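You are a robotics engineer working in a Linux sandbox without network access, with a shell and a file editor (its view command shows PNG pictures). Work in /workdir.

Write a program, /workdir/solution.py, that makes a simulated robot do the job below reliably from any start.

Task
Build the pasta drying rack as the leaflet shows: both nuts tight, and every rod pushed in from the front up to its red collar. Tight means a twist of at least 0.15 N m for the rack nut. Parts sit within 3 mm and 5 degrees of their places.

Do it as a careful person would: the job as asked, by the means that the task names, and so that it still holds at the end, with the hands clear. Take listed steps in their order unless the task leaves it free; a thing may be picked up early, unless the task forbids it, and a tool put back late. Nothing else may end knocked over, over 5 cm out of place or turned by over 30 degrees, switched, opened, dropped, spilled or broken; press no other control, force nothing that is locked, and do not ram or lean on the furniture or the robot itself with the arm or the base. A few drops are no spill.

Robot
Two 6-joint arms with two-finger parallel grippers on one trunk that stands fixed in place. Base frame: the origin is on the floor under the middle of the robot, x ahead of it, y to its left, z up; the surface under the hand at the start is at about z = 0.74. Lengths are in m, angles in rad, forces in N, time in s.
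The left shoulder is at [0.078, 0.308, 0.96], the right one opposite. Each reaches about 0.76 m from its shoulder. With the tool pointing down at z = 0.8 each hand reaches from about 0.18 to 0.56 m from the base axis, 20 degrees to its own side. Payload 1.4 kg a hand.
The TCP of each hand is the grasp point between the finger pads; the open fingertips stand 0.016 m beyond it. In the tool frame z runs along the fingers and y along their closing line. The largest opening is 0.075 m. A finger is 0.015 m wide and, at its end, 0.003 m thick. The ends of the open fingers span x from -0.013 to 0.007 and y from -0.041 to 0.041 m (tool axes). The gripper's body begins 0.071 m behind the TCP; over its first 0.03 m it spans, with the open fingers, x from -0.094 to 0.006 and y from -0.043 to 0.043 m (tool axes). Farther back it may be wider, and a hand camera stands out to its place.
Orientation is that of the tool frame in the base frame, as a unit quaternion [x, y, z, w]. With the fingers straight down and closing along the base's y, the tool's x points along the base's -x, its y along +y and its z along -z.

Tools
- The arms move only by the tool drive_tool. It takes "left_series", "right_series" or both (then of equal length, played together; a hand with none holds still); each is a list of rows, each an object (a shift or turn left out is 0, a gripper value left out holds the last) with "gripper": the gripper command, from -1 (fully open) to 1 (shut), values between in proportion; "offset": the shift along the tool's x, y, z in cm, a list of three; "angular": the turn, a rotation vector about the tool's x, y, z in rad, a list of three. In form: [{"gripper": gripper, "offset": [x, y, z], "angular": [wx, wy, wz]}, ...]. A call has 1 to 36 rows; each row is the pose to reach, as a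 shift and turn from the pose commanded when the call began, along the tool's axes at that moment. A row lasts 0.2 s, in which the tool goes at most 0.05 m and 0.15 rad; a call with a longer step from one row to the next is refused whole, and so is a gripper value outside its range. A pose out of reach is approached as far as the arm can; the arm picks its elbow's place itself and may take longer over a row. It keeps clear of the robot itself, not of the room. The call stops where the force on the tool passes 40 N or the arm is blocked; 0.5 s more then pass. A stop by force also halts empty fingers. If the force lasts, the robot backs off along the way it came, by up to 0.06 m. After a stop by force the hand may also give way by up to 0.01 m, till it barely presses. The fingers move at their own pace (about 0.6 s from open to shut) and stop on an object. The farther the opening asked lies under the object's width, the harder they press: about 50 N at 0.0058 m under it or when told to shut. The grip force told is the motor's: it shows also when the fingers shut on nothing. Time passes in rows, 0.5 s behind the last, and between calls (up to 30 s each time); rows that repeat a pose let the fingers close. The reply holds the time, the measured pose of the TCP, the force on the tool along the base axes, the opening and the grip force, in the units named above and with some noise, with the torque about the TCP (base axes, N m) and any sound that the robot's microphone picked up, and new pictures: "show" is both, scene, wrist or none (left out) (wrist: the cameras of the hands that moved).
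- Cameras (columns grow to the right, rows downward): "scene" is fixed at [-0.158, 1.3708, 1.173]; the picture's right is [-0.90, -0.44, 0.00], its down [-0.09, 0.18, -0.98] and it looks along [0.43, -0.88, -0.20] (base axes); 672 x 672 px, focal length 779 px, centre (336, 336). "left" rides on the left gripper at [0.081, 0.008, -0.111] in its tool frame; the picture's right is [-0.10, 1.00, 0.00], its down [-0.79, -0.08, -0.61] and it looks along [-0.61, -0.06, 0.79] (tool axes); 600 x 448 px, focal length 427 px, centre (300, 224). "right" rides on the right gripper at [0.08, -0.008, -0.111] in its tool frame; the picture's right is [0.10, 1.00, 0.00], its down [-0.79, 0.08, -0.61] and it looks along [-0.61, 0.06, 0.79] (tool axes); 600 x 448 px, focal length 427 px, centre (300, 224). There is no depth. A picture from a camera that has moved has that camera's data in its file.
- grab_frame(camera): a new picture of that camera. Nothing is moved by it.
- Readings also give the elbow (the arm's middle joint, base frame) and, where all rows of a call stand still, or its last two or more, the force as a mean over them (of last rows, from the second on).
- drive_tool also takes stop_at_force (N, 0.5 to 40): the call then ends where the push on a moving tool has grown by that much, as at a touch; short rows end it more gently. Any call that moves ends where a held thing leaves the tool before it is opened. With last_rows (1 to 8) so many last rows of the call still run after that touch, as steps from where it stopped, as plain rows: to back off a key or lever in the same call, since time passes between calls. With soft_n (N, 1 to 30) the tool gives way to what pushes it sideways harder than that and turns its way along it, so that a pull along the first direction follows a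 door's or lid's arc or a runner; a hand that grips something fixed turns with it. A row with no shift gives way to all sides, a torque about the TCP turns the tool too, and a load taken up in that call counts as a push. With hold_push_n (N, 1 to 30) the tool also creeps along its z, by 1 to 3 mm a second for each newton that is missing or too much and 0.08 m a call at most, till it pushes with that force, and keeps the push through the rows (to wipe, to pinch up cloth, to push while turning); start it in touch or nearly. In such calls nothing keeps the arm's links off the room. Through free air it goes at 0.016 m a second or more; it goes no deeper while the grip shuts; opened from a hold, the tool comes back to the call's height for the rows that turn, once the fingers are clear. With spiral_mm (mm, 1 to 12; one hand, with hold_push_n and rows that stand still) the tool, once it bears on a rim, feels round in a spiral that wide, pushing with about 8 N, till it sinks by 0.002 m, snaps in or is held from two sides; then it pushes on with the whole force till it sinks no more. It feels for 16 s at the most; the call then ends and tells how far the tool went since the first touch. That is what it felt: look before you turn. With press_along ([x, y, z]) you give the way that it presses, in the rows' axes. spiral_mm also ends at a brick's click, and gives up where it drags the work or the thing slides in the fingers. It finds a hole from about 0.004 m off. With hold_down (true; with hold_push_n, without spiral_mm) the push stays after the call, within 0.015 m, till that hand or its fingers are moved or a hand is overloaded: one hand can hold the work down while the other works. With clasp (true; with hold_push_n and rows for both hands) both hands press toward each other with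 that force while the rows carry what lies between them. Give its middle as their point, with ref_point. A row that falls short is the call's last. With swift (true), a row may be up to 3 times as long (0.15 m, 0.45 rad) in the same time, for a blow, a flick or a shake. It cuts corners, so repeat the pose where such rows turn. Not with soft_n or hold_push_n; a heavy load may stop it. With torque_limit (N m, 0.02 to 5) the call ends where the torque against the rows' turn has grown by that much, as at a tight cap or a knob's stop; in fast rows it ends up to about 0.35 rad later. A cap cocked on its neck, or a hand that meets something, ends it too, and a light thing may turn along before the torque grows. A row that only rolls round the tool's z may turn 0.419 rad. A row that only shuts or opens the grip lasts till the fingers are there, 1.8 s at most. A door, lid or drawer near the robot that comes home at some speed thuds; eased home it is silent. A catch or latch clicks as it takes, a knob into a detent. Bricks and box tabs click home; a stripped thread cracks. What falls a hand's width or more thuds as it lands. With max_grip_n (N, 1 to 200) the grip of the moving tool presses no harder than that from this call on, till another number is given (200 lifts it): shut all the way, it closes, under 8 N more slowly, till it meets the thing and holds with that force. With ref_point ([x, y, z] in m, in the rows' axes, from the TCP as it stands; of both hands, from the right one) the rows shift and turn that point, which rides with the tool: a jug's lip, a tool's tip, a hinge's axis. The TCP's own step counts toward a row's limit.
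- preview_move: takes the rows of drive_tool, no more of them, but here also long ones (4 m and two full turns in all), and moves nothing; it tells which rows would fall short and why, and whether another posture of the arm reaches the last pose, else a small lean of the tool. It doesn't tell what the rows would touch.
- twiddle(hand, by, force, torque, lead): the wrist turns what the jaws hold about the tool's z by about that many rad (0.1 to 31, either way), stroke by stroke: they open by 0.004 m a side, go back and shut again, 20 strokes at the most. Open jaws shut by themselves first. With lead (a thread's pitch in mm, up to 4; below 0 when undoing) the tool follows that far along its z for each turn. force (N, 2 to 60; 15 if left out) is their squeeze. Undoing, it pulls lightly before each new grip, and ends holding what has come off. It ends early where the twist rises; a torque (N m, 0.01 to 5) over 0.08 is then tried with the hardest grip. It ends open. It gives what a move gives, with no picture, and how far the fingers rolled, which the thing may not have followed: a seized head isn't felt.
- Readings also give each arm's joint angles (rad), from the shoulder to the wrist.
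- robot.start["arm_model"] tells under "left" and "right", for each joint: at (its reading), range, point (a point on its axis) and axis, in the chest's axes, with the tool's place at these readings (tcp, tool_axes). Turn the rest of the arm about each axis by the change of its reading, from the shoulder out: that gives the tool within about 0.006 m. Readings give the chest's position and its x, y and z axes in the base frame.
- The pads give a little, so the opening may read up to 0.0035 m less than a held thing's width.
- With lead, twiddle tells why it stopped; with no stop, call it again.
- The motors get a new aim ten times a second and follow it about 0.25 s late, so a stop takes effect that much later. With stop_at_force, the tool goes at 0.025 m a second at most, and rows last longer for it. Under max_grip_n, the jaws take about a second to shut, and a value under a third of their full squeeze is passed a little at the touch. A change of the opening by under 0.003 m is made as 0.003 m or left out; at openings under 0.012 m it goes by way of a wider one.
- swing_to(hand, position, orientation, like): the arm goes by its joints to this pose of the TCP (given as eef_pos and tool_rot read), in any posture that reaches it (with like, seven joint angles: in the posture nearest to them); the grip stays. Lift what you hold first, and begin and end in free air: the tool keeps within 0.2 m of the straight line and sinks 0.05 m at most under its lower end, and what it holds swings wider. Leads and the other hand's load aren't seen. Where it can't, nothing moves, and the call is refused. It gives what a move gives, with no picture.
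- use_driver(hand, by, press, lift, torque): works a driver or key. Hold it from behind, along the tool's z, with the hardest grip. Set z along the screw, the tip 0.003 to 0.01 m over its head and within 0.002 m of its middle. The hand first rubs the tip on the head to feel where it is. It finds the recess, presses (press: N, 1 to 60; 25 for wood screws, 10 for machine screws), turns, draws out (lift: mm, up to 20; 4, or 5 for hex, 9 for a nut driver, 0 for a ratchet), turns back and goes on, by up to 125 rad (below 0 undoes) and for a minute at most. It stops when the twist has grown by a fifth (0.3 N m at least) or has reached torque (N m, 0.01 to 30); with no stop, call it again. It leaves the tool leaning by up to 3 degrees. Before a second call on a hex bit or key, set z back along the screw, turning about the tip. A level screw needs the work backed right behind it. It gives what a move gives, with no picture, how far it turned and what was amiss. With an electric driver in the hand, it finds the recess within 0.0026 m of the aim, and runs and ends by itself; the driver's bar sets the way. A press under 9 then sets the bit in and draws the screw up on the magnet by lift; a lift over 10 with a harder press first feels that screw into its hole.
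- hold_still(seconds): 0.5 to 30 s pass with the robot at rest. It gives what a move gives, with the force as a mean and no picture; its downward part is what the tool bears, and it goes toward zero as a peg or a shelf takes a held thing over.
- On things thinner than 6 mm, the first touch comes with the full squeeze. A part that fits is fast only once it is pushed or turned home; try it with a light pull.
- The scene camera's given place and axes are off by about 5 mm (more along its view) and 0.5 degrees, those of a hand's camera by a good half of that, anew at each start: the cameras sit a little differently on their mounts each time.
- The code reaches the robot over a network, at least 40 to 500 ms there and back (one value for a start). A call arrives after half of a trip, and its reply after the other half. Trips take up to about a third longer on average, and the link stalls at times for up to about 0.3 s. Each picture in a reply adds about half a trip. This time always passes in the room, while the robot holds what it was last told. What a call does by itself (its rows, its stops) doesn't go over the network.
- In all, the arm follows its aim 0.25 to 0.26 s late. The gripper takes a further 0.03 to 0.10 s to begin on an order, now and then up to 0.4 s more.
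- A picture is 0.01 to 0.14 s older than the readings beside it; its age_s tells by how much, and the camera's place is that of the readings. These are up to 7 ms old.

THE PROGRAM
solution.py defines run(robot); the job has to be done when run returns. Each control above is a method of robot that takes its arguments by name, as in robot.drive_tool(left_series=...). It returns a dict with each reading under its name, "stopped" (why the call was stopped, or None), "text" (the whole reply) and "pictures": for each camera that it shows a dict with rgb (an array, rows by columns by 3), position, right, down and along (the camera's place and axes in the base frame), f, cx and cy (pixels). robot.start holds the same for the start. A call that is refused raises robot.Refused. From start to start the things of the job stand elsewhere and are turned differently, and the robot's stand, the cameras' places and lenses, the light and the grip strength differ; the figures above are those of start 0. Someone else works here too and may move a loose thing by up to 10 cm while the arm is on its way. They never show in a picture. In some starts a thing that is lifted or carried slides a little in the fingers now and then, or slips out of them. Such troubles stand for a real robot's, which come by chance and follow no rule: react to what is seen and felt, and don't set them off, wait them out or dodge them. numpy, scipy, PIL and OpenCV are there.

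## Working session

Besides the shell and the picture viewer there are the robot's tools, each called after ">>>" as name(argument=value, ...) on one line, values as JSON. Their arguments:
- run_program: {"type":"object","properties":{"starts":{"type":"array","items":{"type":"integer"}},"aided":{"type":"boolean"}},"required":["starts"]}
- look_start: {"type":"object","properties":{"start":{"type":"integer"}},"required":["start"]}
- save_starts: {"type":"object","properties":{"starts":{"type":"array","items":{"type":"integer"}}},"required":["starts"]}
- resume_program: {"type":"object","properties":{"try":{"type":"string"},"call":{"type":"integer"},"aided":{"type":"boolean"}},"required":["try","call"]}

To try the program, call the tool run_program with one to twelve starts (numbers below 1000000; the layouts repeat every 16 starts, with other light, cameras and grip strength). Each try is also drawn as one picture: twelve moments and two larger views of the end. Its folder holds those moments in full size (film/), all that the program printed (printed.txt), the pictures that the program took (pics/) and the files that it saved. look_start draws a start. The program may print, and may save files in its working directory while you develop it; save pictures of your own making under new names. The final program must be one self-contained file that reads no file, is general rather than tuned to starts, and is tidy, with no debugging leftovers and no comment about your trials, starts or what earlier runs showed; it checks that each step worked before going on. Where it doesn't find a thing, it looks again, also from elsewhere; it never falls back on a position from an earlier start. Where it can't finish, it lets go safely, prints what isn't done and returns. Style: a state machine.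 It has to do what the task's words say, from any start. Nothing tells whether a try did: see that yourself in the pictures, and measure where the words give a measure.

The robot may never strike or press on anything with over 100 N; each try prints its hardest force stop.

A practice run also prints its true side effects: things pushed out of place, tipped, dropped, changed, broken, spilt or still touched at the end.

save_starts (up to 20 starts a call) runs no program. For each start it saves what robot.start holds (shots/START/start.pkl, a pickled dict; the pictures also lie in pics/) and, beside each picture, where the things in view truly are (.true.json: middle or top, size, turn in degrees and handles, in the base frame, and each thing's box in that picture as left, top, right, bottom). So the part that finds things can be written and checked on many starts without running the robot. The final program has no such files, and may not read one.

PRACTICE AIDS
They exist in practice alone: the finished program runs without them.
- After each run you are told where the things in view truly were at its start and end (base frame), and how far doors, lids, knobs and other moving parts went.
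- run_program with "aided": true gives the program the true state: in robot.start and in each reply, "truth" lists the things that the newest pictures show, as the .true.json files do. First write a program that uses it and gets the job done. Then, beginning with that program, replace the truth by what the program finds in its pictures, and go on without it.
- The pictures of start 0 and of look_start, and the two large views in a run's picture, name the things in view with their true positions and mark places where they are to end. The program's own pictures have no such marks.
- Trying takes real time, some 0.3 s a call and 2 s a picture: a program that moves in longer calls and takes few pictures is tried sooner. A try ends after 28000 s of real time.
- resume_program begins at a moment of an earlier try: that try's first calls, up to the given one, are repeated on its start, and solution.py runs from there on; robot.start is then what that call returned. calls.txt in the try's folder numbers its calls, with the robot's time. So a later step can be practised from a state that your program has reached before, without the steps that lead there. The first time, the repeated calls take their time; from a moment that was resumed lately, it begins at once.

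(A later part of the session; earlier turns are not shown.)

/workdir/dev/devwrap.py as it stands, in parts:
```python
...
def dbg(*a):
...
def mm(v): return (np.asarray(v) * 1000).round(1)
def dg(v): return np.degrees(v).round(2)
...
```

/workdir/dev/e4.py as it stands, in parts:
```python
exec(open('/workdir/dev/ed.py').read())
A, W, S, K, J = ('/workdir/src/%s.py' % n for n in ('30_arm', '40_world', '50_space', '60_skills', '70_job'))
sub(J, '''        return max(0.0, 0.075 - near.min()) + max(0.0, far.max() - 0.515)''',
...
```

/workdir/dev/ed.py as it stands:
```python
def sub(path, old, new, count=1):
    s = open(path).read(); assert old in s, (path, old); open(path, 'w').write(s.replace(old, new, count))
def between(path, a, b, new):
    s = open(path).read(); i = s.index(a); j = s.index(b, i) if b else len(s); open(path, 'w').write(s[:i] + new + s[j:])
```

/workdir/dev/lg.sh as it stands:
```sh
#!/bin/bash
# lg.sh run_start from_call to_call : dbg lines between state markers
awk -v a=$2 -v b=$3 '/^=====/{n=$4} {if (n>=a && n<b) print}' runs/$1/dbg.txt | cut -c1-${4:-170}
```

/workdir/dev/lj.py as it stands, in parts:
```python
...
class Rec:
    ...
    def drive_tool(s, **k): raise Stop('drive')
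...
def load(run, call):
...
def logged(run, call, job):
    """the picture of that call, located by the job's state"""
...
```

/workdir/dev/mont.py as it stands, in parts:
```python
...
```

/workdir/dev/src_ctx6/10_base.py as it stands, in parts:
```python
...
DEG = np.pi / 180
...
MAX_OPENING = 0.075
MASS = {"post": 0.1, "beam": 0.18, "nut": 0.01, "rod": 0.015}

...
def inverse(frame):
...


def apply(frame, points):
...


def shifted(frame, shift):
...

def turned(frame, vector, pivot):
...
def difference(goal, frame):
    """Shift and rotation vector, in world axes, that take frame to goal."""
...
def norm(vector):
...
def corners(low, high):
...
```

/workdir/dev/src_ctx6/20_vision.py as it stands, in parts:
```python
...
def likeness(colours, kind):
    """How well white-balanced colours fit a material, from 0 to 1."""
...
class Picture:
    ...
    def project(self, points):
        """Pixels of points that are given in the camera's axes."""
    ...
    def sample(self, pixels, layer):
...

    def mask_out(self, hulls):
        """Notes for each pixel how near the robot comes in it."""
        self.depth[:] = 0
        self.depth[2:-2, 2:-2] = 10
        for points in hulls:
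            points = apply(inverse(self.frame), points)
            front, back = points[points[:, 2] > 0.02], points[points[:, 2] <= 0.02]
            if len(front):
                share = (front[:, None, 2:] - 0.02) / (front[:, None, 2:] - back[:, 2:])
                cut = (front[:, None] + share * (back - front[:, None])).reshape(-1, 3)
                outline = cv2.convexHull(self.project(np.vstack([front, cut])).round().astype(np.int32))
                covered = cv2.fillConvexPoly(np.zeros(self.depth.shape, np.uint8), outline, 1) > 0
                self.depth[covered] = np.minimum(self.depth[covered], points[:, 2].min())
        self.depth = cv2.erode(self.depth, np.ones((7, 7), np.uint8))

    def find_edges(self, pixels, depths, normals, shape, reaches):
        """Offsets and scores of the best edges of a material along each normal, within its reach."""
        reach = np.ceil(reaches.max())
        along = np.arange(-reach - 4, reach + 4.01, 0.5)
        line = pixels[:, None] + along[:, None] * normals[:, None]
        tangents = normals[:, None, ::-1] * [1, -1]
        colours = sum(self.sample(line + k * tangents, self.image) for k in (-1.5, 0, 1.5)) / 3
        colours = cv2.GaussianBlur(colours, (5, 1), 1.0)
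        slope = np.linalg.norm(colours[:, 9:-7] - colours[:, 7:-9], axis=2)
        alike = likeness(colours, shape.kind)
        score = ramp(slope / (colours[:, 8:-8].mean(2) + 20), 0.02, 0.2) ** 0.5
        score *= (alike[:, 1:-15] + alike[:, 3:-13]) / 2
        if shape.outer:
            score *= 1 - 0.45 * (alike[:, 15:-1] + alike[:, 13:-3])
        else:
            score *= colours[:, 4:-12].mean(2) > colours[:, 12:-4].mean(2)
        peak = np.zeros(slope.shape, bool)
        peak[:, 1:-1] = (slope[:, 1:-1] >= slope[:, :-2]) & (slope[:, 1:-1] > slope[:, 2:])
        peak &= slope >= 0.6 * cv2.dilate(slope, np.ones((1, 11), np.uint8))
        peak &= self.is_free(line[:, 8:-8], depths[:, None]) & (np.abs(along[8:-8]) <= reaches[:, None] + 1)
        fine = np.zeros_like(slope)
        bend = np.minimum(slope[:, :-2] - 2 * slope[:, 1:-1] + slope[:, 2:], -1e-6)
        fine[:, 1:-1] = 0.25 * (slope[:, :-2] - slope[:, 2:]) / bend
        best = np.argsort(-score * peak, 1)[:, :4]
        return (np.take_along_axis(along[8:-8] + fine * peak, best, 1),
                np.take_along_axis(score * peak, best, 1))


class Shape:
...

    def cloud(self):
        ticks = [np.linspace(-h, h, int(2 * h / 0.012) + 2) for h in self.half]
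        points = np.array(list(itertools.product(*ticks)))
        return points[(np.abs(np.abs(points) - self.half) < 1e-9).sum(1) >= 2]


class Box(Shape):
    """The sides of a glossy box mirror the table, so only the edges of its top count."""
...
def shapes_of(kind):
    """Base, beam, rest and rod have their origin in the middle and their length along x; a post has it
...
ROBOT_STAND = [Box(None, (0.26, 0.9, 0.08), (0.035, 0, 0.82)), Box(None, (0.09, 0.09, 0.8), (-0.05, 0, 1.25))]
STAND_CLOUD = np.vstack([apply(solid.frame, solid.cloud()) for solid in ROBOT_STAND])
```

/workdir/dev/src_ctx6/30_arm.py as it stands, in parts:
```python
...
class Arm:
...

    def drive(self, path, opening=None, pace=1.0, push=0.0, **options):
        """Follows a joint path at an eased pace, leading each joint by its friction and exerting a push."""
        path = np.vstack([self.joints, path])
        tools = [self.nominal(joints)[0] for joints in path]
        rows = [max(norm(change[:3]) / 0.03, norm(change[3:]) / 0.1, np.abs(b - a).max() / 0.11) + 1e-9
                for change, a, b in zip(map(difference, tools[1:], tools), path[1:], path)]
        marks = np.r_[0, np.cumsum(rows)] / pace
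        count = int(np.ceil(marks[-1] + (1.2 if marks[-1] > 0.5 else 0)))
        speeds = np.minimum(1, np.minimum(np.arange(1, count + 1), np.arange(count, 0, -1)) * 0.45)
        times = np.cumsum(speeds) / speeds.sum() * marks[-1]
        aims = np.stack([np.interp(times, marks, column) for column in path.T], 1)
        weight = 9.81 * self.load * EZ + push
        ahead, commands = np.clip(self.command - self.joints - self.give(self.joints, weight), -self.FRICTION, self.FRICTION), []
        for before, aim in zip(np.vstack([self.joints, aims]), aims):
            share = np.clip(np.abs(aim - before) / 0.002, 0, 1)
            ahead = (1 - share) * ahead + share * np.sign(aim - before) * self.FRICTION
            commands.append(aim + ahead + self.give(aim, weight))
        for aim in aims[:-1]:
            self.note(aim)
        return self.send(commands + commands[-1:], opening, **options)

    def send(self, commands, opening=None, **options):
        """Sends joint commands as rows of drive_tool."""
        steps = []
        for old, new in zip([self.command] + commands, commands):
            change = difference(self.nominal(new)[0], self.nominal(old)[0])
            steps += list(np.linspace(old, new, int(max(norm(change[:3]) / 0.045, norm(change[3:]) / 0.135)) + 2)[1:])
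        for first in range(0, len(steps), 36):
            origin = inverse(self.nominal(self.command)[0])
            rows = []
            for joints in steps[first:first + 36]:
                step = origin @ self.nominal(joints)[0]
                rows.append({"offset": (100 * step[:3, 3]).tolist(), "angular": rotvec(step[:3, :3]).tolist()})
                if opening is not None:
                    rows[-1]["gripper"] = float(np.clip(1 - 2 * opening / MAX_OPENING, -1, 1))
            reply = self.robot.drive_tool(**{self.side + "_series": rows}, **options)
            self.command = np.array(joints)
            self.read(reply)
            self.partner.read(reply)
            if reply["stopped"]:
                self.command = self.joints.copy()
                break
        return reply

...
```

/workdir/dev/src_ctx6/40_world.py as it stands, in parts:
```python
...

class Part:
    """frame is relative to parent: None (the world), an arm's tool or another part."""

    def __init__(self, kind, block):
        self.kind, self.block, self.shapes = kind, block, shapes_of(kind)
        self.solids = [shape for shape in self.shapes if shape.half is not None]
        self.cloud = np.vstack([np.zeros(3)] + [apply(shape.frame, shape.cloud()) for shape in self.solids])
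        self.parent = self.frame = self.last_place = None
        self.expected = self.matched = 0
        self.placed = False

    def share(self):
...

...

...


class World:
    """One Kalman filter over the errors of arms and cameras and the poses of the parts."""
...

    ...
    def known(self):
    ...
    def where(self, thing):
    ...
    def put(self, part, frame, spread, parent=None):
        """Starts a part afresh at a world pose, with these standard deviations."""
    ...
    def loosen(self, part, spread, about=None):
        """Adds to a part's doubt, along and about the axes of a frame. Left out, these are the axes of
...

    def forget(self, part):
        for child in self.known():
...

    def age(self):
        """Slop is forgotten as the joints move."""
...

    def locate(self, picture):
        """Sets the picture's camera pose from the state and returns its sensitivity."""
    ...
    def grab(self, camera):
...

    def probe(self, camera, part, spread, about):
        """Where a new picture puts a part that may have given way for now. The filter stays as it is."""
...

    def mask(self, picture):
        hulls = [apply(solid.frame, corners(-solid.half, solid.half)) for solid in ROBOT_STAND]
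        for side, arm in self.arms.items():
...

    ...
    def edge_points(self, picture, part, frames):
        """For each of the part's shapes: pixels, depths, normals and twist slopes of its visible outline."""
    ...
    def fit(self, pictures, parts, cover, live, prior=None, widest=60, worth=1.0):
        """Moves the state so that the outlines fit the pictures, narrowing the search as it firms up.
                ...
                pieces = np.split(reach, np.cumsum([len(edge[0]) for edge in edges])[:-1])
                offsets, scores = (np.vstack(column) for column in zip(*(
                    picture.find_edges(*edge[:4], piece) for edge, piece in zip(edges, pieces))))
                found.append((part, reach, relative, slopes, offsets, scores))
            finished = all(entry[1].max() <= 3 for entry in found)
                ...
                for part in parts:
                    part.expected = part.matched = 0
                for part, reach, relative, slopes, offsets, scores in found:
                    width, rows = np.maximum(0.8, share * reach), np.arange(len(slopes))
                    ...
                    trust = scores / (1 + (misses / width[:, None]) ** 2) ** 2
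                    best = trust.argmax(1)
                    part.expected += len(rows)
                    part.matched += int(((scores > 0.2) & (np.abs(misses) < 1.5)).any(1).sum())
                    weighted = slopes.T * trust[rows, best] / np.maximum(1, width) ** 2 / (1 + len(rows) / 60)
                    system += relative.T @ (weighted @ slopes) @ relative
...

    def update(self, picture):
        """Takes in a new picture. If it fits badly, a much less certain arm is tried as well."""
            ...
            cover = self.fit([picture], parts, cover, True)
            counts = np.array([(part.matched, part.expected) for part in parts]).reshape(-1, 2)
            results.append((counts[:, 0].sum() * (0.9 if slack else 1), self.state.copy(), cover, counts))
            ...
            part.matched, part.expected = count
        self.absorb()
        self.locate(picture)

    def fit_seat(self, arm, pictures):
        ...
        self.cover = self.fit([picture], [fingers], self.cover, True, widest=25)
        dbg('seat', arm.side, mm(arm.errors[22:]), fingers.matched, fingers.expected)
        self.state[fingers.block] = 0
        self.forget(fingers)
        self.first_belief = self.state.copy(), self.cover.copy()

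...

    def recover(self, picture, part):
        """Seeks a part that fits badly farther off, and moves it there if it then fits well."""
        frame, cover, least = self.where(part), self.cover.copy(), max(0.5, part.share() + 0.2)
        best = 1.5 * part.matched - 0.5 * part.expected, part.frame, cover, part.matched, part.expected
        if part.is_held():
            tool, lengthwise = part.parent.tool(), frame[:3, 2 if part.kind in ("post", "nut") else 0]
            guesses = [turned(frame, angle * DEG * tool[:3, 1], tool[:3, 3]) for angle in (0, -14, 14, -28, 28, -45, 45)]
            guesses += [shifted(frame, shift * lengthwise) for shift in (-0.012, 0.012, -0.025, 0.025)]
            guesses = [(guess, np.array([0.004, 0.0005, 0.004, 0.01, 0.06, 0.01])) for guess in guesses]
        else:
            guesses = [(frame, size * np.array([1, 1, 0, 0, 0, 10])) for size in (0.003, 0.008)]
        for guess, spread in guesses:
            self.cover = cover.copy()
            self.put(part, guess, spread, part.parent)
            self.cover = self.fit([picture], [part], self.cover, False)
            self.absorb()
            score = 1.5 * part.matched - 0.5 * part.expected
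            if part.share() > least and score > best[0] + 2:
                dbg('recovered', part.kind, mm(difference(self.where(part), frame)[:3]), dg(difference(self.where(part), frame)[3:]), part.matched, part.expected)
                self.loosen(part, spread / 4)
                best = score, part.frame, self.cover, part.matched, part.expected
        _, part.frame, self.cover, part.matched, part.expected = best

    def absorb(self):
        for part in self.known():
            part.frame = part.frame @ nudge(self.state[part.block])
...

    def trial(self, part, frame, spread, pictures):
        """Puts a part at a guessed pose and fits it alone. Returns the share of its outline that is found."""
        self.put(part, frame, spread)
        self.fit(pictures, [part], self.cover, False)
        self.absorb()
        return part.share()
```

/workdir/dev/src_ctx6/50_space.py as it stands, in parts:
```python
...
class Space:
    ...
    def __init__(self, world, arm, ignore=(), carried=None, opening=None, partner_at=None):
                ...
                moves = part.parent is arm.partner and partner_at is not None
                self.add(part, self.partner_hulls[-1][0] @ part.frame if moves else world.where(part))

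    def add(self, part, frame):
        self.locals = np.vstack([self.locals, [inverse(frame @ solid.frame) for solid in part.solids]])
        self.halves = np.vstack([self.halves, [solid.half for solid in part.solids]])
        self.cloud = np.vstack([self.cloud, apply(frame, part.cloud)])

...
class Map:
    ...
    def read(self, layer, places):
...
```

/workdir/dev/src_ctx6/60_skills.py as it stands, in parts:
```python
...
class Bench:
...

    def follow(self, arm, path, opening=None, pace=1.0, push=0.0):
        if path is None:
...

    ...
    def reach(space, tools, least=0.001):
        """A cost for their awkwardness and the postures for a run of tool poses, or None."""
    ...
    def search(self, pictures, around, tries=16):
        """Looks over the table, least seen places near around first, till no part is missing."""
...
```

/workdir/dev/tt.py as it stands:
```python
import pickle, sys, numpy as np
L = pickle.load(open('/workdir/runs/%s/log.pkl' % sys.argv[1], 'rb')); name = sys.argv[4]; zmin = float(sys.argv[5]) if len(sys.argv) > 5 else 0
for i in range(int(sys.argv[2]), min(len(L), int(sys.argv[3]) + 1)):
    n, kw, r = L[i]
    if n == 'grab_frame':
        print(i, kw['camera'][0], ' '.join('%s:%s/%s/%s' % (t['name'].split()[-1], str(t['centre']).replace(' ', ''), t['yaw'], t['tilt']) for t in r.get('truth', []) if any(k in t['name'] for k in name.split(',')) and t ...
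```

View /tmp/m.png

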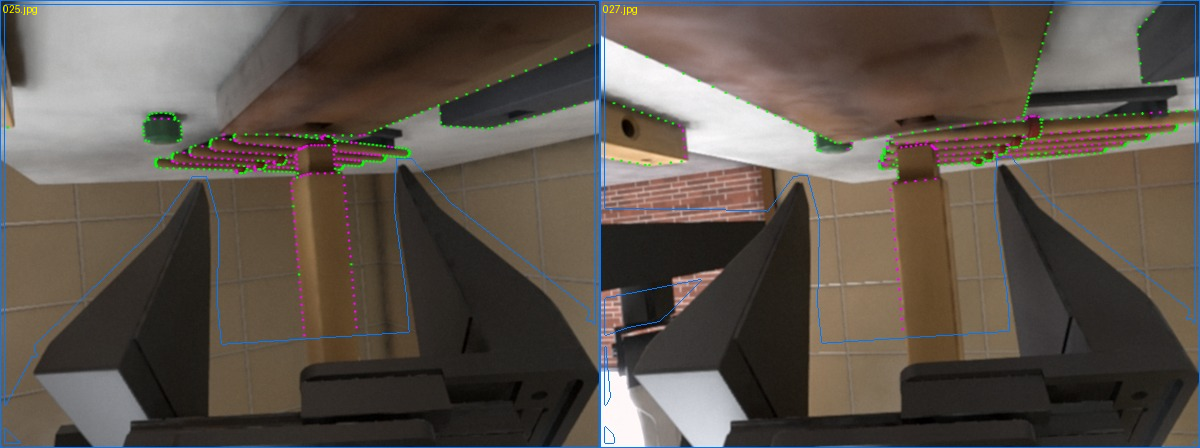

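```bash
cd /workdir; grep -B42 'call 527' runs/024_start63/dbg.txt | grep -v 'feed left' | cut -c1-140 | tail -24; echo; grep -B14 'SETBACK.*call 814' runs/024_start62/dbg.txt | cut -c1-200; for s in 53 57 63; do c=$(grep 'SETBACK.*not where' runs/024_start$s/dbg.txt | head -1 | awk '{print $NF}'); echo $s $c; python3 dev/tt.py 024_start$s $((c-28)) $((c+4)) nut | grep nut | tail -5 | cut -c1-120; done
```

```text
  pic 87 c499 left jump [ 0.   0.  -0.3] [0.04 0.04 0.04] 0.3s beam:108/115 post:37/40 nut:5/14 rod:6/7,42/43,34/34,51/55,57/65
      held nut est-true [ 0.7 -0.5 -0.6] true [0.512, -0.197, 1.021] -120.0 13 inhand [ 7.8 -0.7 17.9] [ 0.1  12.95  0.2 ]
  pic 88 c500 left jump [ 0. -0. -0.] [-0.01 -0.01  0.  ] 0.3s beam:106/115 post:37/40 nut:11/13 rod:6/7,42/44,34/34,51/55,59/65
      held nut est-true [ 0.7 -0.4  1.6] true [0.512, -0.197, 1.021] -120.0 13 inhand [ 6.  -0.7 16.6] [ 0.11 12.2   0.19]
  pic 89 c505 left jump [-0.  -0.1  0. ] [-0.02 -0.01 -0.01] 0.2s beam:106/115 post:37/40 nut:12/13 rod:6/7,43/44,34/34,52/55,58/65
      held nut est-true [1.  0.4 1.9] true [0.51, -0.199, 1.006] -120.0 12 inhand [ 5.9 -0.7 16.4] [ 0.11 12.    0.19]
line up nut 0.2
nut left 8.8 2.0
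  pic 90 c509 left jump [-0. -0.  0.] [-0.01 -0.   -0.01] 0.2s beam:103/112 post:37/40 nut:9/12 rod:6/7,41/44,33/34,52/55,58/65
      held nut est-true [ 0.4 -0.8  1.7] true [0.511, -0.2, 1.0] -121.0 12 inhand [ 5.4 -0.8 15.9] [ 0.11 11.74  0.2 ]
  pic 91 c512 left jump [ 0.  0. -0.] [ 0. -0.  0.] 0.2s beam:105/115 post:38/40 nut:12/12 rod:6/7,41/44,33/34,51/55,59/65
      held nut est-true [ 0.5 -0.5  3.1] true [0.511, -0.198, 1.005] -120.0 12 inhand [ 5.5 -0.8 16.1] [ 0.12 11.47  0.19]
line up nut 0.5
nut left 13.5 2.6
  pic 92 c516 left jump [ 0.  0. -0.] [ 0.01 -0.    0.01] 0.2s beam:106/114 post:37/41 nut:8/12 rod:6/7,42/45,33/34,51/55,59/65
      held nut est-true [ 0.6 -1.3  2.3] true [0.513, -0.198, 1.004] -120.0 12 inhand [ 4.9 -1.  16. ] [ 0.16 11.18  0.17]
  pic 93 c521 left jump [-0.  0. -0.] [ 0.01  0.   -0.  ] 0.2s beam:106/114 post:37/41 nut:10/12 rod:6/7,42/45,33/34,50/55,59/65
      held nut est-true [0.6 0.4 3.6] true [0.511, -0.199, 1.004] -120.0 11 inhand [ 4.9 -1.  16.1] [ 0.18 10.89  0.15]
line up nut 0.3
nut left 9.8 3.4
  pic 94 c527 left jump [-0. -0. -0.] [-0.    0.01 -0.01] 0.2s beam:103/112 post:38/41 nut:12/12 rod:6/7,43/46,34/34,51/55,59/65
      held nut est-true [ 0.6 -0.9  2.1] true [0.513, -0.199, 1.0] -120.0 11 inhand [ 4.8 -1.  16.1] [ 0.23 10.59  0.1 ]
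!!!!! SETBACK NUT the nut does not go over the stud call 527
===== RECOVER call 527 t 934.1

  pic 127 c801 right jump [-0.4  0.2 -0.2] [0.01 0.13 0.  ] 0.4s rod:55/65,61/68,39/51,34/36
      held rod est-true [-2.7  0.7  0.7] true [0.537, -0.259, 0.79] -110.0 91 inhand [-34.2   0.5  24.3] [-0.12  0.09 -0.09]
rod -0.11399999999999999 right roll 15.0
  pic 128 c803 right jump [-0.4  0.1 -0. ] [-0.   -0.05  0.16] 0.7s base:71/71 beam:89/91 rest:54/66 post:34/43,64/70 rod:73/77,89/96,28/36,12/13,9/9
      held rod est-true [-2.4  0.6  0.5] true [0.348, 0.028, 0.971] -92.0 90 inhand [-34.6   0.4  24.1] [-0.12 -0.15 -0.09]
  pic 129 c804 scene jump [ 0.  -0.  -0.1] [-0.   -0.01 -0.  ] 0.5s base:55/56 beam:22/94 rest:66/73 post:59/80,72/86 nut:3/5,28/30 rod:30/74,39/73,43/46,15/42,48/59,84/99,94/99,91/97,93/97
      held rod est-true [-2.2  0.6  0.5] true [0.348, 0.028, 0.971] -92.0 90 inhand [-34.7   0.4  24.2] [-0.13  0.09 -0.11]
doubts [1.9]
watch left off 5.28 rise 10 0.05
  pic 130 c806 left jump [0.2 0.1 0. ] [ 0.03 -0.02  0.08] 1.1s beam:61/88 post:25/45 nut:25/32 rod:24/28,34/34,38/45,31/42,33/59
      held rod est-true [-3.1  0.8  1.3] true [0.348, 0.028, 0.97] -92.0 90 inhand [-34.1   0.4  24.1] [-0.14  0.14 -0.12]
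  pic 131 c814 left jump [-0.  -0.1 -0.1] [ 0.    0.01 -0.01] 0.6s beam:58/89 post:28/45 nut:21/33 rod:22/29,34/34,37/45,29/41,16/60
      held rod est-true [-2.5  0.7  1.8] true [0.358, 0.025, 0.97] -92.0 90 inhand [-34.1   0.5  24.3] [-0.14  0.22 -0.12]
line up rod 0.4
!!!!! SETBACK ROD the rod cannot be lined up call 814
53 219
216 s nut:[0.198,0.451,0.75]/-92.0/0
219 l nut:[0.22,0.538,0.75]/-77.0/0
220 s nut:[0.22,0.538,0.75]/-77.0/0
221 s nut:[0.22,0.538,0.75]/-77.0/0
223 l nut:[0.22,0.538,0.75]/-77.0/0
57 167
165 s nut:[0.288,0.45,0.75]/-78.0/0 nut:[0.297,-0.151,0.75]/-102.0/0
167 l nut:[0.32,0.505,0.75]/-90.0/0 nut:[0.297,-0.151,0.75]/-102.0/0
168 s nut:[0.32,0.505,0.75]/-90.0/0 nut:[0.297,-0.151,0.75]/-102.0/0
169 s nut:[0.32,0.505,0.75]/-90.0/0 nut:[0.297,-0.151,0.75]/-102.0/0
171 l nut:[0.32,0.505,0.75]/-90.0/0 nut:[0.297,-0.151,0.75]/-102.0/0
63 246
244 s nut:[0.373,0.258,0.75]/-109.0/0 nut:[0.353,-0.294,0.75]/-152.0/0
246 l nut:[0.311,0.321,0.75]/-112.0/0 nut:[0.353,-0.294,0.75]/-152.0/0
247 s nut:[0.311,0.321,0.75]/-112.0/0 nut:[0.353,-0.294,0.75]/-152.0/0
248 s nut:[0.311,0.321,0.75]/-112.0/0 nut:[0.353,-0.294,0.75]/-152.0/0
250 l nut:[0.311,0.321,0.75]/-112.0/0 nut:[0.353,-0.294,0.75]/-152.0/0
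```

```bash
cd /workdir; dev/lg.sh 024_start63 250 266 150 | grep -E 'held|recov|pick|grasp|SETB|watch' | head -14; echo ...;  grep -n '=====' runs/024_start63/dbg.txt | sed -n 13,18p | tr '\n' ' '; grep -B75 'call 527' runs/024_start63/dbg.txt | grep -v 'feed left' | cut -c1-150 | head -24 | tail -17
```

```text
pick nut left cost 1.81 [-7.4  0.  18.3] 38.0
grasp nut left width 26.8 miss [0.8 0.4 1.1]
      held nut est-true [-0.1  1.   0.4] true [0.307, 0.319, 0.784] -112.0 1 inhand [ 4.7  1.  18.1] [ 0.01  0.09 -0.3 ]
      held nut est-true [-1.2 -0.6  1.6] true [0.505, 0.174, 1.017] -23.0 1 inhand [ 4.8  1.1 18.1] [ 0.06  0.13 -0.34]
recovered nut [-2.2 -1.1 -0.9] [-5.92 10.68  0.08] 15 21
!!!!! SETBACK NUT the nut has shifted in the hand call 263
      held nut est-true [-1.2 -0.4  0.2] true [0.505, 0.174, 1.017] -23.0 1 inhand [ 6.7  1.1 17.9] [ 0.04 11.11 -0.35]
      held nut est-true [-1.  -0.3  0.1] true [0.505, 0.174, 1.017] -23.0 1 inhand [ 6.6  1.1 18. ] [ 0.04 11.1  -0.35]
      held nut est-true [-0.4 -0.6 -0.5] true [0.506, 0.173, 1.019] -8.0 11 inhand [ 6.4  1.1 18.4] [ 0.02 10.99 -0.33]
      held nut est-true [-0.1 -0.3 -0.6] true [0.506, 0.173, 1.019] -8.0 11 inhand [ 6.3  1.1 18.8] [ 0.04 11.02 -0.34]
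watch right off -1.52 rise 10 0.19
      held nut est-true [-1.4  0.2 -1.1] true [0.507, 0.172, 1.019] -8.0 11 inhand [ 6.2  1.1 18.7] [ 0.05 11.08 -0.36]
watch right off 59.28 rise 10 0.19
      held nut est-true [-1.3  0.  -0.9] true [0.507, 0.172, 1.019] -8.0 11 inhand [ 6.2  1.1 18.6] [ 0.06 11.12 -0.36]
...
260:===== NUT call 265 t 454.2 294:===== TIGHTEN call 309 t 508.5 336:===== NUT call 481 t 871.4 390:===== RECOVER call 527 t 934.1 395:===== NUT call 530 t 936.0 420:===== TIGHTEN call 555 t 974.8   pic 79 c434 left jump [ 0.2 -0.2  0.2] [-0.02 -0.09 -0.03] 1.0s base:38/38 beam:26/68 rest:15/15 post:23/31,18/21 nut:24/27,9/16 rod:41/51,23/41,41/
stroke 21 gap 1.0 [ 0.8 -1.7 -3.1] 26.8 0.09
stroke 22 gap 0.7 [ 1.  -1.6 -3. ] 26.8 0.11
stroke 23 gap 0.5 [ 1.6 -1.7 -2.4] 26.8 0.07
stroke 24 gap 0.2 [ 1.7 -1.9 -2.6] 26.8 0.06
stroke 25 gap -0.0 [ 0.8 -2.2 -1.7] 27.4 0.26
   wring 0.4 0.82 0.19
   wring 0.5 1.14 0.41
   wring 0.6 1.41 0.4
   wring 0.7 1.7 0.41
   wring 0.7 1.64 0.38
   wring 0.7 1.37 0.41
   wring 0.7999999999999999 1.8 0.41
   wring 0.7999999999999999 1.78 0.51
  pic 80 c481 left jump [0.1 0.2 0.1] [ 0.01 -0.01  0.  ] 0.4s base:3/3 beam:46/49 rest:47/48 post:4/4 nut:19/27
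===== NUT call 481 t 871.4
pick nut right cost 1.53 [-7.4  0.  18.3] 38.0
```

```bash
cd /workdir; grep -c recovered runs/024_*/dbg.txt | tr '\n' ' '; echo; grep -H '^recovered' runs/024_*/dbg.txt | sed 's/runs.024_start//; s/.dbg.txt:recovered//' | cut -c1-90 | head -40; python3 - <<'E'
import glob,re,numpy as np
for f in sorted(glob.glob('/workdir/runs/02[1-4]_*/dbg.txt')):
    first=None
    for l in open(f):
        if l.startswith('grasp'): first=None
        m=re.search(r'held (\w+) est-true \[(.*?)\] true .* inhand \[(.*?)\] \[(.*?)\]',l)
        if m:
            p=np.array(m[3].split(),float); r=np.array(m[4].split(),float)
            if first is not None and (np.linalg.norm(p-first[0])>3 or np.linalg.norm(r-first[1])>3): print(f[14:25],m[1],(p-first[0]).round(1),(r-first[1]).round(1),m[2])
            first=p,r
E
```

```text
runs/024_start48/dbg.txt:1 runs/024_start49/dbg.txt:0 runs/024_start51/dbg.txt:3 runs/024_start52/dbg.txt:1 runs/024_start53/dbg.txt:0 runs/024_start55/dbg.txt:2 runs/024_start57/dbg.txt:0 runs/024_start58/dbg.txt:0 runs/024_start60/dbg.txt:3 runs/024_start61/dbg.txt:2 runs/024_start62/dbg.txt:9 runs/024_start63/dbg.txt:5 
48 nut [-0.   2.4  0.3] [13.89  2.5  -0.02] 13 15
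51 rod [25.1 -0.1  3.6] [ 0.03 -1.87 -0.04] 22 30
51 rod [-24.   -0.6  -0. ] [-0.    0.35 -0.01] 36 58
51 rod [ 0.7 -0.2  2.8] [ 0.02 -1.34 -0.03] 29 42
52 post [3.7 0.3 0.1] [ 0.14 -1.51  0.  ] 27 34
55 post [ 0.6  1.2 -4. ] [ 0.63 -0.12 -0.01] 41 69
55 beam [-1.5 -2.5  0.6] [0.51 0.82 1.4 ] 38 56
60 post [ 4.2  0.5 -0.1] [ 0.05 -1.05  0.03] 21 34
60 nut [ 1.  -3.4  2.9] [0.95 0.2  0.01] 13 16
60 rod [ 0.2 -0.   3. ] [ 0.03 -1.67  0.01] 22 29
61 nut [ 0.8 -3.9  3.4] [0.67 0.08 0.02] 13 16
61 rod [5.4 0.2 0.7] [-0.01  0.24 -0.08] 18 28
62 post [-2.6 -0.3 -3.6] [-0.01  0.53 -0.03] 29 38
62 post [ -0.5  -0.3 -22.4] [-0.01  0.37 -0.01] 22 28
62 post [-1.1 -0.2 23. ] [-0.01  0.97 -0.01] 22 28
62 post [-2.3  0.1 -1.2] [0.03 0.65 0.  ] 28 43
62 post [-2.3 -0.1  0. ] [0.01 0.87 0.  ] 24 43
62 post [-2.6  0.1  0.1] [0.03 0.78 0.03] 33 46
62 post [-1.2  0.2 -0. ] [0.03 0.39 0.03] 32 43
62 rod [ 1.2 -0.   2.4] [-0.04 -1.23  0.01] 25 36
62 rod [-2.8 -0.1 -4.9] [ 0.16  4.33 -0.05] 48 68
63 post [4.8 0.5 0.1] [ 0.11 -1.82 -0.01] 24 34
63 nut [-2.2 -1.1 -0.9] [-5.92 10.68  0.08] 15 21
63 nut [-2.5 -2.3 -0.6] [-8.5  10.02 -0.  ] 16 21
63 rod [ 1.2 -1.4  1.7] [ 0.33 -0.6  -0.79] 22 37
63 rod [ 8.  -3.   5.7] [ 0.12 -0.17 -0.27] 29 39
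021_start34 beam [ 0.8 -0.1  1. ] [   0.9 -180.3   -0.3] -1.6  1.8 -0.8
021_start37 beam [1.3 0.  3.2] [-0.1 -4.7  0.4] -0.1  0.6  1.4
021_start37 beam [-0.3  1.7  1.9] [-1.0e-01  1.8e+02  4.0e+00]  0.2  1.6 -0.4
021_start46 post [ 2.5  1.3 -5.7] [0.5 3.  0.7] -1.  -0.2  1.8
021_start46 post [ 2.4  1.5 -4.6] [0.5 2.1 0.4] -1.4  1.7  2. 
021_start46 post [ 1.9 -1.8 -3.6] [-0.1  1.8 -0.1]  0.1 -0.6 -0.2
021_start46 post [ 2.   0.6 -3.2] [0.4 1.2 0.3] -0.6 -0.1  0.5
024_start48 beam [ 0.  -0.   0.2] [3.000e-01 1.796e+02 1.000e-01] -1.4 -0.6 -0.3
024_start48 beam [-1.   0.2  0.1] [ 179.6 -179.6    0.7]  0.3 -0.6  0.3
024_start48 nut [-3.1  0.4  2.1] [ -0.  -14.4   0. ] -0.5 -0.2 -1. 
024_start49 beam [-0.6 -0.3  0. ] [  0.6 179.8  -0.2] -0.2 -0.5  1.8
024_start51 beam [ 1.8 -0.4  4.8] [  -0.2 -178.8    0.8] -0.2 -0.4 -0.5
024_start51 rod [-22.7   1.5  10.6] [ 0. -2.  0.] 23.7  2.   1.4
024_start51 rod [ 20.2   0.2 -11.6] [-0.   0.1 -0.1] -0.4  1.3  0.9
024_start52 post [-2.4  0.   3.1] [-0.  -1.5 -0. ] -0.2  0.2 -0. 
024_start53 beam [1.3 0.1 0.3] [-1.000e-01  1.803e+02 -1.000e-01] -1.3 -2.5  0.8
024_start53 beam [0.  0.3 0.2] [ 2.000e-01 -3.599e+02  2.000e-01] -1.6 -2.3  0.7
024_start55 post [1.6 0.2 3.7] [-0.  -0.6  0.1]  1.  -2.6  0.7
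024_start55 beam [-2.   0.2  1. ] [172.8  -2.9 -50.9] -0.3 -2.3  0.9
024_start55 beam [-1.6  0.2 -2.9] [0.6 0.4 2.3] -2.1 -5.1  1.4
024_start57 beam [-0.1 -0.2 -0.3] [-179.9   -0.8    0.3] -0.4 -0.3  0.1
024_start57 rod [-2.2  0.2  2.2] [-0.   0.4 -0.1] -1.   1.1 -0.9
024_start58 beam [-0.5  0.1  0. ] [174.    1.  -46.3] -0.5 -0.4  0.3
024_start60 post [-3.5  0.1  2.5] [-0.1 -1.1  0. ] 0.9 0.5 0.7
024_start60 post [ 2.5  0.1 -2. ] [-0.1  0.9  0. ]  0.  -1.6  1.1
024_start60 beam [-0.2  0.3  0.1] [ 46.3  -0.  174. ] -0.3  0.6  1.3
024_start60 nut [ 2.  -0.2 -4.2] [ 0.1 -0.6 -0. ] -1.3 -3.3  2.7
024_start61 beam [ 1.8  0.2 -0.3] [ -0.3 180.1  -1.1] -0.2  1.  -0.1
024_start61 nut [ 1.9 -0.1 -3.8] [ 0.1 -0.1 -0. ]  0.  -2.1  2.3
024_start61 rod [ 1.4  0.2 -2.7] [-0.1 -1.3 -0.2] -6.7 -1.1  0.1
024_start61 rod [ 1.8  0.3 -3.3] [-0.1 -1.4 -0.2] -6.5 -1.5  0.9
024_start61 rod [-5.3  0.   2.9] [0.  0.2 0. ] -1.3 -1.5  1.2
024_start62 post [4.5 0.  0.6] [0.  0.6 0. ] 0.3 0.4 1.6
024_start62 post [20.  -0.4 10.2] [0.1 0.3 0. ]  -0.1  -1.1 -22.5
024_start62 post [-20.6  -1.  -10.3] [ 0.1  0.4 -0. ] -0.  -2.3 -3. 
024_start62 post [ 0.2  1.7 -3.4] [0.1 0.3 0.3] -0.  -2.2  1.3
024_start62 beam [-0.5  0.5  1. ] [-2.000e-01 -1.796e+02  1.000e-01] -1.8  1.2  2.9
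024_start62 rod [ 3.6 -0.1  3. ] [0.  4.2 0.1] -2.2  0.6 -0.8
024_start63 post [-3.7  0.2  3.4] [-0.  -1.9  0. ] -0.6 -0.   0.5
024_start63 beam [ 0.2 -0.1  0.2] [  -0.2 -179.9   -0.7] -0.2  0.8  0.3
024_start63 nut [ 1.9  0.  -0.2] [-0. 11. -0.] -1.2 -0.4  0.2
024_start63 nut [ 3.1 -0.1 -1.6] [ 0.1 13.  -0. ]  0.4 -0.6 -0.6
024_start63 rod [-1.3  0.3 -2.4] [-0.1 -3.2 -0.3] -9.1  1.5  0.2
024_start63 rod [ 0.1  0.  -0.1] [-83.9   4.   33.1] -7.4  3.4 -5.1
024_start63 rod [-9.1  0.   4.1] [ 0.  -0.2 -0. ] 0.2 1.3 0.4
024_start63 rod [-0.1  0.2  0.2] [ 78.1   0.1 -44.8] -0.5  0.8  1.1
024_start63 rod [ 1.5  0.4 -3.9] [-0.1 -2.1 -0.2] -4.9  1.   0.5
```

```bash
cd /workdir; dev/lg.sh 024_start63 250 251 150 | grep pic | tail -3; n=$(dev/lg.sh 024_start63 250 251 150 | grep pic | tail -1 | awk '{printf "%03d",$2}'); m=$(grep 'pic .* c263' runs/024_start63/dbg.txt | awk '{printf "%03d",$2}'); python3 dev/mont.py /tmp/m.png 2 1 runs/024_start63/fit/$n.jpg runs/024_start62/fit/131.jpg
```

```text
  pic 60 c254 left jump [0.1 0.2 0.2] [ 0.04 -0.06  0.05] 0.7s rest:6/6 post:31/36 nut:19/26 rod:20/33,9/23,6/22,17/20,5/18,8/9
  pic 61 c261 left jump [-0.1  0.1 -0.1] [0.01 0.   0.02] 0.9s rest:6/6 post:16/20,11/15 nut:14/15,9/18 rod:21/32,6/12,7/15,15/16,6/9,3/6
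  pic 62 c263 left jump [0.4 0.1 0.4] [-0.04 -0.17  0.01] 0.3s beam:36/42 post:4/4 nut:8/18 rod:21/21,15/15,24/27
```

View /tmp/m.png

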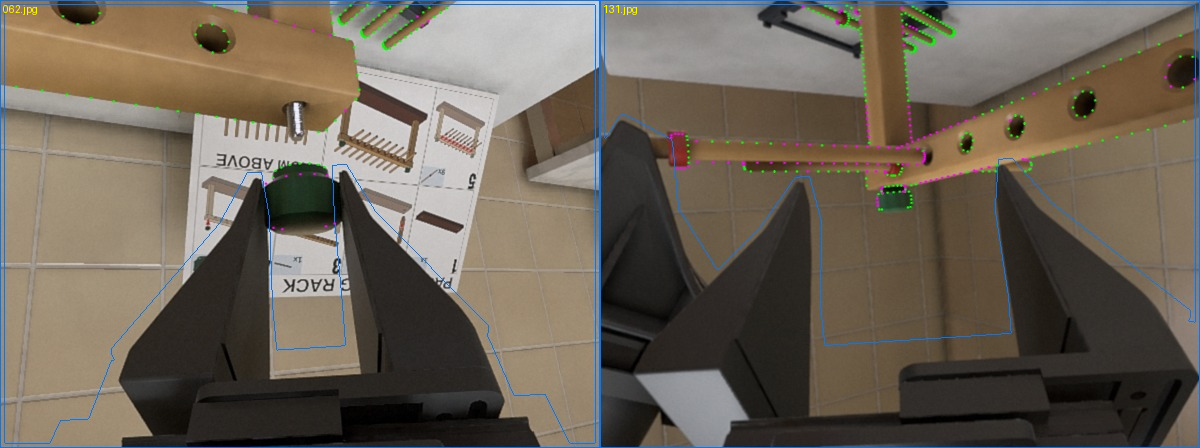

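```bash
cd /workdir; cat > /tmp/a.py <<'E'
exec(open('/workdir/dev/lj.py').read())
import os,re
for s in (48,51,55,60,61,62,63):
    run='024_start%d'%s
    calls=sorted(int(f[1:-4]) for f in os.listdir('runs/'+run) if f.endswith('.job'))
    st=[l.split() for l in open('runs/%s/dbg.txt'%run) if l.startswith('=====')]
    c0=int([w for w in st if w[1]=='SHIFT'][0][3])
    job=load(run,c0); w=job.world; out={}
    for c in range(1,c0):
        p=logged(run,c,job)
        if p is None: continue
        frames={q:w.where(q) for q in w.known()}
        for part in [job.beam]+job.posts+job.rods:
            for px,d,n,shape,_ in w.edge_points(p,part,frames):
                if shape.kind=='wood' and shape.outer:
                    col=p.sample((px-3*n)[None],p.image)[0]+3
                    ok=likeness(col-3,'wood')>0.5
                    out.setdefault(p.camera,[]).append(np.c_[np.log(col[:,0]/col[:,1]),np.log(col[:,1]/col[:,2]),col[:,0]][ok])
        if p.camera=='scene': wall=p.image[40:200:4,20:650:4].reshape(-1,3)+3
    txt=''
    for cam,v in out.items():
        v=np.vstack(v); txt+=' %s w%s y%s'%(cam[0],np.percentile(v[:,0],[5,50,95]).round(2),np.percentile(v[:,1],[5,50,95]).round(2))
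    wall=wall[likeness(wall-3,'wood')>0.5]
    print(s,txt,'| wall',len(wall), *([np.percentile(np.log(wall[:,i]/wall[:,i+1]),[5,50,95]).round(2) for i in (0,1)] if len(wall)>300 else []))
E
python3 /tmp/a.py 2>&1 | cut -c1-230
```

```text
48  s w[0.19 0.25 0.31] y[0.27 0.4  0.51] l w[0.21 0.25 0.29] y[0.31 0.39 0.48] r w[0.19 0.24 0.3 ] y[0.26 0.38 0.48] | wall 1508 [0.12 0.16 0.21] [0.23 0.27 0.33]
51  s w[0.17 0.22 0.3 ] y[0.25 0.36 0.52] l w[0.19 0.24 0.28] y[0.26 0.38 0.48] r w[0.19 0.25 0.33] y[0.26 0.41 0.54] | wall 2510 [0.11 0.14 0.17] [0.23 0.25 0.3 ]
55  s w[0.17 0.25 0.35] y[0.27 0.43 0.62] l w[0.18 0.25 0.32] y[0.27 0.4  0.51] r w[0.17 0.24 0.32] y[0.26 0.4  0.55] | wall 3803 [0.13 0.18 0.24] [0.23 0.28 0.39]
60  s w[0.17 0.23 0.34] y[0.25 0.37 0.59] l w[0.16 0.21 0.25] y[0.25 0.35 0.43] r w[0.18 0.22 0.28] y[0.25 0.36 0.45] | wall 2437 [0.12 0.15 0.21] [0.23 0.26 0.34]
61  s w[0.19 0.24 0.28] y[0.27 0.39 0.46] l w[0.18 0.25 0.29] y[0.27 0.4  0.49] r w[0.2  0.26 0.33] y[0.28 0.41 0.53] | wall 396 [0.12 0.15 0.2 ] [0.23 0.24 0.37]
62  s w[0.19 0.25 0.33] y[0.27 0.41 0.57] l w[0.19 0.24 0.29] y[0.26 0.37 0.47] r w[0.19 0.25 0.3 ] y[0.28 0.41 0.51] | wall 3296 [0.13 0.16 0.21] [0.23 0.26 0.32]
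63  s w[0.18 0.24 0.32] y[0.25 0.39 0.56] l w[0.17 0.23 0.28] y[0.26 0.39 0.5 ] r w[0.18 0.24 0.3 ] y[0.26 0.4  0.52] | wall 1247 [0.12 0.14 0.17] [0.23 0.25 0.28]
```

```bash
cd /workdir; cat > /tmp/e.py <<'E'
import sys; sys.path.insert(0,'dev')
from ed import *
V,A,W,S,K,J=['src/%s.py'%n for n in ('20_vision','30_arm','40_world','50_space','60_skills','70_job')]
B='src/10_base.py'
sub(B,'''MASS = {''','''LONG_AXIS = {"post": 2, "beam": 0, "nut": 2, "rod": 0}
MASS = {''')
# ---- vision
between(V,'    def mask_out(self, hulls):','    def find_edges','''    def covered_by(self, points):
        """Which pixels a convex body covers, and its least depth."""
        points, covered = apply(inverse(self.frame), points), np.zeros(self.depth.shape, np.uint8)
        front, back = points[points[:, 2] > 0.02], points[points[:, 2] <= 0.02]
        if len(front):
            share = (front[:, None, 2:] - 0.02) / (front[:, None, 2:] - back[:, 2:])
            cut = (front[:, None] + share * (back - front[:, None])).reshape(-1, 3)
            cv2.fillConvexPoly(covered, cv2.convexHull(self.project(np.vstack([front, cut])).round().astype(np.int32)), 1)
        return covered > 0, points[:, 2].min()

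    def mask_out(self, hulls):
        """Notes for each pixel how near the robot comes in it."""
        self.depth[:] = 0
        self.depth[2:-2, 2:-2] = 10
        for covered, depth in map(self.covered_by, hulls):
            self.depth[covered] = np.minimum(self.depth[covered], depth)
        self.depth = cv2.erode(self.depth, np.ones((7, 7), np.uint8))

''')
sub(V,'''"""Offsets and scores of the best edges of a material along each normal, within its reach."""''',
'''"""Offsets and scores of the best edges of a material along each normal, within its reach, and
        whether no edge can be expected there since the background is of the same colour."""''')
sub(V,'''        return (np.take_along_axis(along[8:-8] + fine * peak, best, 1),
                np.take_along_axis(score * peak, best, 1))''','''        inside, outside = alike[:, len(along) // 2 - 6], alike[:, len(along) // 2 + 6]
        return (np.take_along_axis(along[8:-8] + fine * peak, best, 1), np.take_along_axis(score * peak, best, 1),
                shape.outer & (inside > 0.4) & (outside > 0.4))''')
sub(V,'''    def cloud(self):''','''    def corners(self, frame):
        return apply(frame @ self.frame, corners(-self.half, self.half))

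    def cloud(self):''')
sub(V,'''STAND_CLOUD =''','''KEEP_OUT = ROBOT_STAND + [Box(None, (0.28, 0.9, 0.04), (0.035, 0, 0.885))]
STAND_CLOUD =''')
# ---- arm
sub(A,'''        """Follows a joint path at an eased pace, leading each joint by its friction and exerting a push."""
        path = np.vstack([self.joints, path])''','''        """Follows a joint path, slowing at its ends and bends, leading each joint by its friction and exerting a push."""
        path = np.vstack([self.joints, path])''')
sub(A,'''        marks = np.r_[0, np.cumsum(rows)] / pace
''','''        steps = np.diff(path, axis=0)
        sizes = np.linalg.norm(steps[1:], axis=1) * np.linalg.norm(steps[:-1], axis=1)
        bends = np.r_[0, (sizes - (steps[1:] * steps[:-1]).sum(1)) / (sizes + 1e-4)]
        marks = np.r_[0, np.cumsum(rows + 3 * bends)] / pace
''')
sub(A,'pace=1.0, push=0.0, **options):','pace=1.0, push=0.0):')
sub(A,'commands[-1:], opening, **options)','commands[-1:], opening)')
sub(A,'"""Sends joint commands as rows of drive_tool."""','"""Sends joint commands as rows of drive_tool. Returns why they were cut short, or None."""')
sub(A,'''            if reply["stopped"]:
                self.command = self.joints.copy()
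                break
        return reply''','''            if reply["stopped"] or "out of reach" in reply["text"]:
                self.command = self.joints.copy()
                return reply["stopped"] or "a pose was out of reach"
        return None''')
# ---- world
between(W,'class Part:','class World:','''class Tally(namedtuple("Tally", "matched expected visible")):
    """Points of an outline: those that were found, that should have been found, and that were in view."""

    def share(self):
        return self.matched / (self.visible + 4)

    def score(self):
        return 1.5 * self.matched - 0.5 * self.expected

    def is_amiss(self, least=0.3):
        return self.expected > 12 and self.matched < least * (self.expected + 4)

    def __add__(self, other):
        return Tally(*(int(a + b) for a, b in zip(self, other)))


UNSEEN = Tally(0, 0, 0)


class Part:
    """frame is relative to parent: None (the world), an arm's tool or another part. seen tells of the last picture."""

    def __init__(self, kind, block):
        self.kind, self.block, self.shapes = kind, block, shapes_of(kind)
        self.solids = [shape for shape in self.shapes if shape.half is not None]
        self.cloud = np.vstack([np.zeros(3)] + [apply(shape.frame, shape.cloud()) for shape in self.solids])
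        self.parent = self.frame = self.last_pose = None
        self.seen, self.placed = UNSEEN, False

    def is_held(self):
        return isinstance(self.parent, Arm)


''')
between(W,'    def forget(self, part):','    def age(self):','''    def lose(self, part):
        """Gives up a part's place, and with it the places of the parts on it."""
        for child in self.known():
            if child.parent is part:
                self.lose(child)
        part.last_pose = self.where(part)
        part.parent, part.frame, part.placed = None, None, False

''')
between(W,'    def probe(self','    def mask(self','''    def probe(self, camera, spreads):
        """Where a new picture puts parts that may have given way for now. The filter stays as it is."""
        picture = self.grab(camera)
        state, cover, frames = self.state.copy(), self.cover.copy(), [part.frame for part in self.parts]
        for part, spread in spreads.items():
            self.loosen(part, *spread)
        self.update(picture)
        result = [self.where(part) for part in spreads]
        self.state[:], self.cover = state, cover
        for part, frame in zip(self.parts, frames):
            part.frame = frame
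        return result

''')
sub(W,'[apply(solid.frame, corners(-solid.half, solid.half)) for solid in ROBOT_STAND]','[solid.corners(np.eye(4)) for solid in ROBOT_STAND]')
sub(W,'''                offsets, scores = (np.vstack(column) for column in zip(*(''','''                offsets, scores, blind = (np.concatenate(column) for column in zip(*(''')
sub(W,'found.append((part, reach, relative, slopes, offsets, scores))','found.append((part, reach, relative, slopes, offsets, scores, blind))')
sub(W,'part.expected = part.matched = 0\n                for part, reach, relative, slopes, offsets, scores in','part.seen = UNSEEN\n                for part, reach, relative, slopes, offsets, scores, blind in')
sub(W,'''                    best = trust.argmax(1)
                    part.expected += len(rows)
                    part.matched += int(((scores > 0.2) & (np.abs(misses) < 1.5)).any(1).sum())
''','''                    best, hits = trust.argmax(1), ((scores > 0.2) & (np.abs(misses) < 1.5)).any(1)
                    part.seen += hits.sum(), (hits | ~blind).sum(), len(rows)
''')
between(W,'            counts = np.array([(part.matched','        self.absorb()\n        self.locate(picture)','''            tallies = [part.seen for part in parts]
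            total = sum(tallies, UNSEEN)
            results.append((total.matched * (0.9 if slack else 1), self.state.copy(), cover, tallies))
            if total.matched >= 0.75 * total.expected or picture.camera not in self.arms:
                break
        _, self.state[:], self.cover, tallies = max(results, key=lambda result: result[0])
        for part, tally in zip(parts, tallies):
            part.seen = tally
''')
sub(W,'fingers.matched, fingers.expected)','fingers.seen)')
sub(W,'self.forget(fingers)','fingers.parent = fingers.frame = None')
between(W,'    def recover(self','    def absorb','''    def recover(self, picture, part):
        """Seeks a part that fits badly farther off, and moves it there if it then fits clearly better."""
        frame, cover = self.where(part), self.cover.copy()
        best = part.seen.score() + 5, part.frame, cover, part.seen
        if part.is_held():
            tool, lengthwise = part.parent.tool(), frame[:3, LONG_AXIS[part.kind]]
            guesses = [turned(frame, angle * DEG * tool[:3, 1], tool[:3, 3]) for angle in (0, -14, 14, -28, 28, -45, 45)]
            guesses += [shifted(frame, shift * lengthwise) for shift in (-0.012, 0.012, -0.025, 0.025)]
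            guesses = [(guess, np.array([0.004, 0.0005, 0.004, 0.01, 0.06, 0.01])) for guess in guesses]
        else:
            guesses = [(frame, size * np.array([1, 1, 0, 0, 0, 10])) for size in (0.003, 0.008)]
        for guess, spread in guesses:
            self.cover = cover.copy()
            self.put(part, guess, spread, part.parent)
            self.cover = self.fit([picture], [part], self.cover, False)
            self.absorb()
            change = difference(self.where(part), frame)
            score = part.seen.score() - 300 * norm(change[:3]) - 10 * norm(change[3:])
            if part.seen.share() > 0.5 and score > best[0]:
                dbg('recovered', part.kind, mm(change[:3]), dg(change[3:]), tuple(part.seen), 'from', tuple(best[3]))
                self.loosen(part, spread / 4)
                best = score, part.frame, self.cover, part.seen
        _, part.frame, self.cover, part.seen = best

''')
between(W,'    def trial(self',None,'''    def trial(self, part, frame, spread, pictures):
        """The tally of a missing part that is fitted alone from a guessed pose, and the pose that it comes to."""
        self.put(part, frame, spread)
        self.fit(pictures, [part], self.cover, False)
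        self.absorb()
        frame, part.frame = part.frame, None
        return part.seen, frame
''')
# ---- space
sub(S,'''for solid in ROBOT_STAND])
        self.halves = np.array([solid.half for solid in ROBOT_STAND])''','''for solid in KEEP_OUT])
        self.halves = np.array([solid.half for solid in KEEP_OUT])''')
sub(S,'''world.where(part))

    def add''','''world.where(part))
        for part in world.parts:
            if part.frame is None and part.last_pose is not None and self.partner_cloud.size:
                self.add(part, part.last_pose)

    def add''')
E
python3 /tmp/e.py; grep -n 'matched\|expected\|share()\|is_amiss\|forget\|last_place\|"stopped"' src/5* src/6* src/7* | cut -c1-150
```

```text
src/60_skills.py:101:            self.world.forget(part)
src/60_skills.py:108:        stopped = arm.drive(path, opening, pace, push)["stopped"]
src/60_skills.py:143:            if joints is None or arm.lean(joints, force * way, point, 2)["stopped"]:
src/60_skills.py:223:            if part.is_amiss(0.45):
src/60_skills.py:242:            last_place, share = part.last_place, world.trial(part, frame, spread, plan.pictures)
src/60_skills.py:243:            dbg('admit', kind, frame[:2, 3], dg(heading(frame[:3, 0])), '%.2f' % share, part.expected)
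src/60_skills.py:245:                world.forget(part)
src/60_skills.py:246:                part.last_place = last_place
src/60_skills.py:383:        dbg('confirm', part.kind, part.matched, part.expected)
src/60_skills.py:384:        if part.is_amiss(0.25):
src/60_skills.py:386:                self.world.forget(part)
src/60_skills.py:422:        if part.is_amiss():
src/60_skills.py:424:        if part.is_amiss() and self.is_idle(arm.partner):
src/60_skills.py:427:        if part.is_amiss():
src/70_job.py:54:        around = [self.world.where(self.base)[:3, 3] if part.last_place is None else part.last_place
src/70_job.py:183:            if part.is_amiss(0.45):
src/70_job.py:194:            if miss() < within or part.is_amiss():
src/70_job.py:196:        if miss() > 2.5 * within or part.is_amiss():
src/70_job.py:209:            counts += part.matched, part.expected
src/70_job.py:213:            world.forget(part)
src/70_job.py:441:            if self.beam.expected > 20 and not self.beam.is_amiss() and not self.held(arm).is_amiss():
src/70_job.py:516:                        count += part.matched, part.expected
src/70_job.py:517:        for part, (matched, expected) in counts.items():
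src/70_job.py:519:            dbg('check', part.kind, matched, expected, mm(out))
src/70_job.py:521:            if matched < 0.3 * expected:
src/70_job.py:522:                world.forget(part)
```

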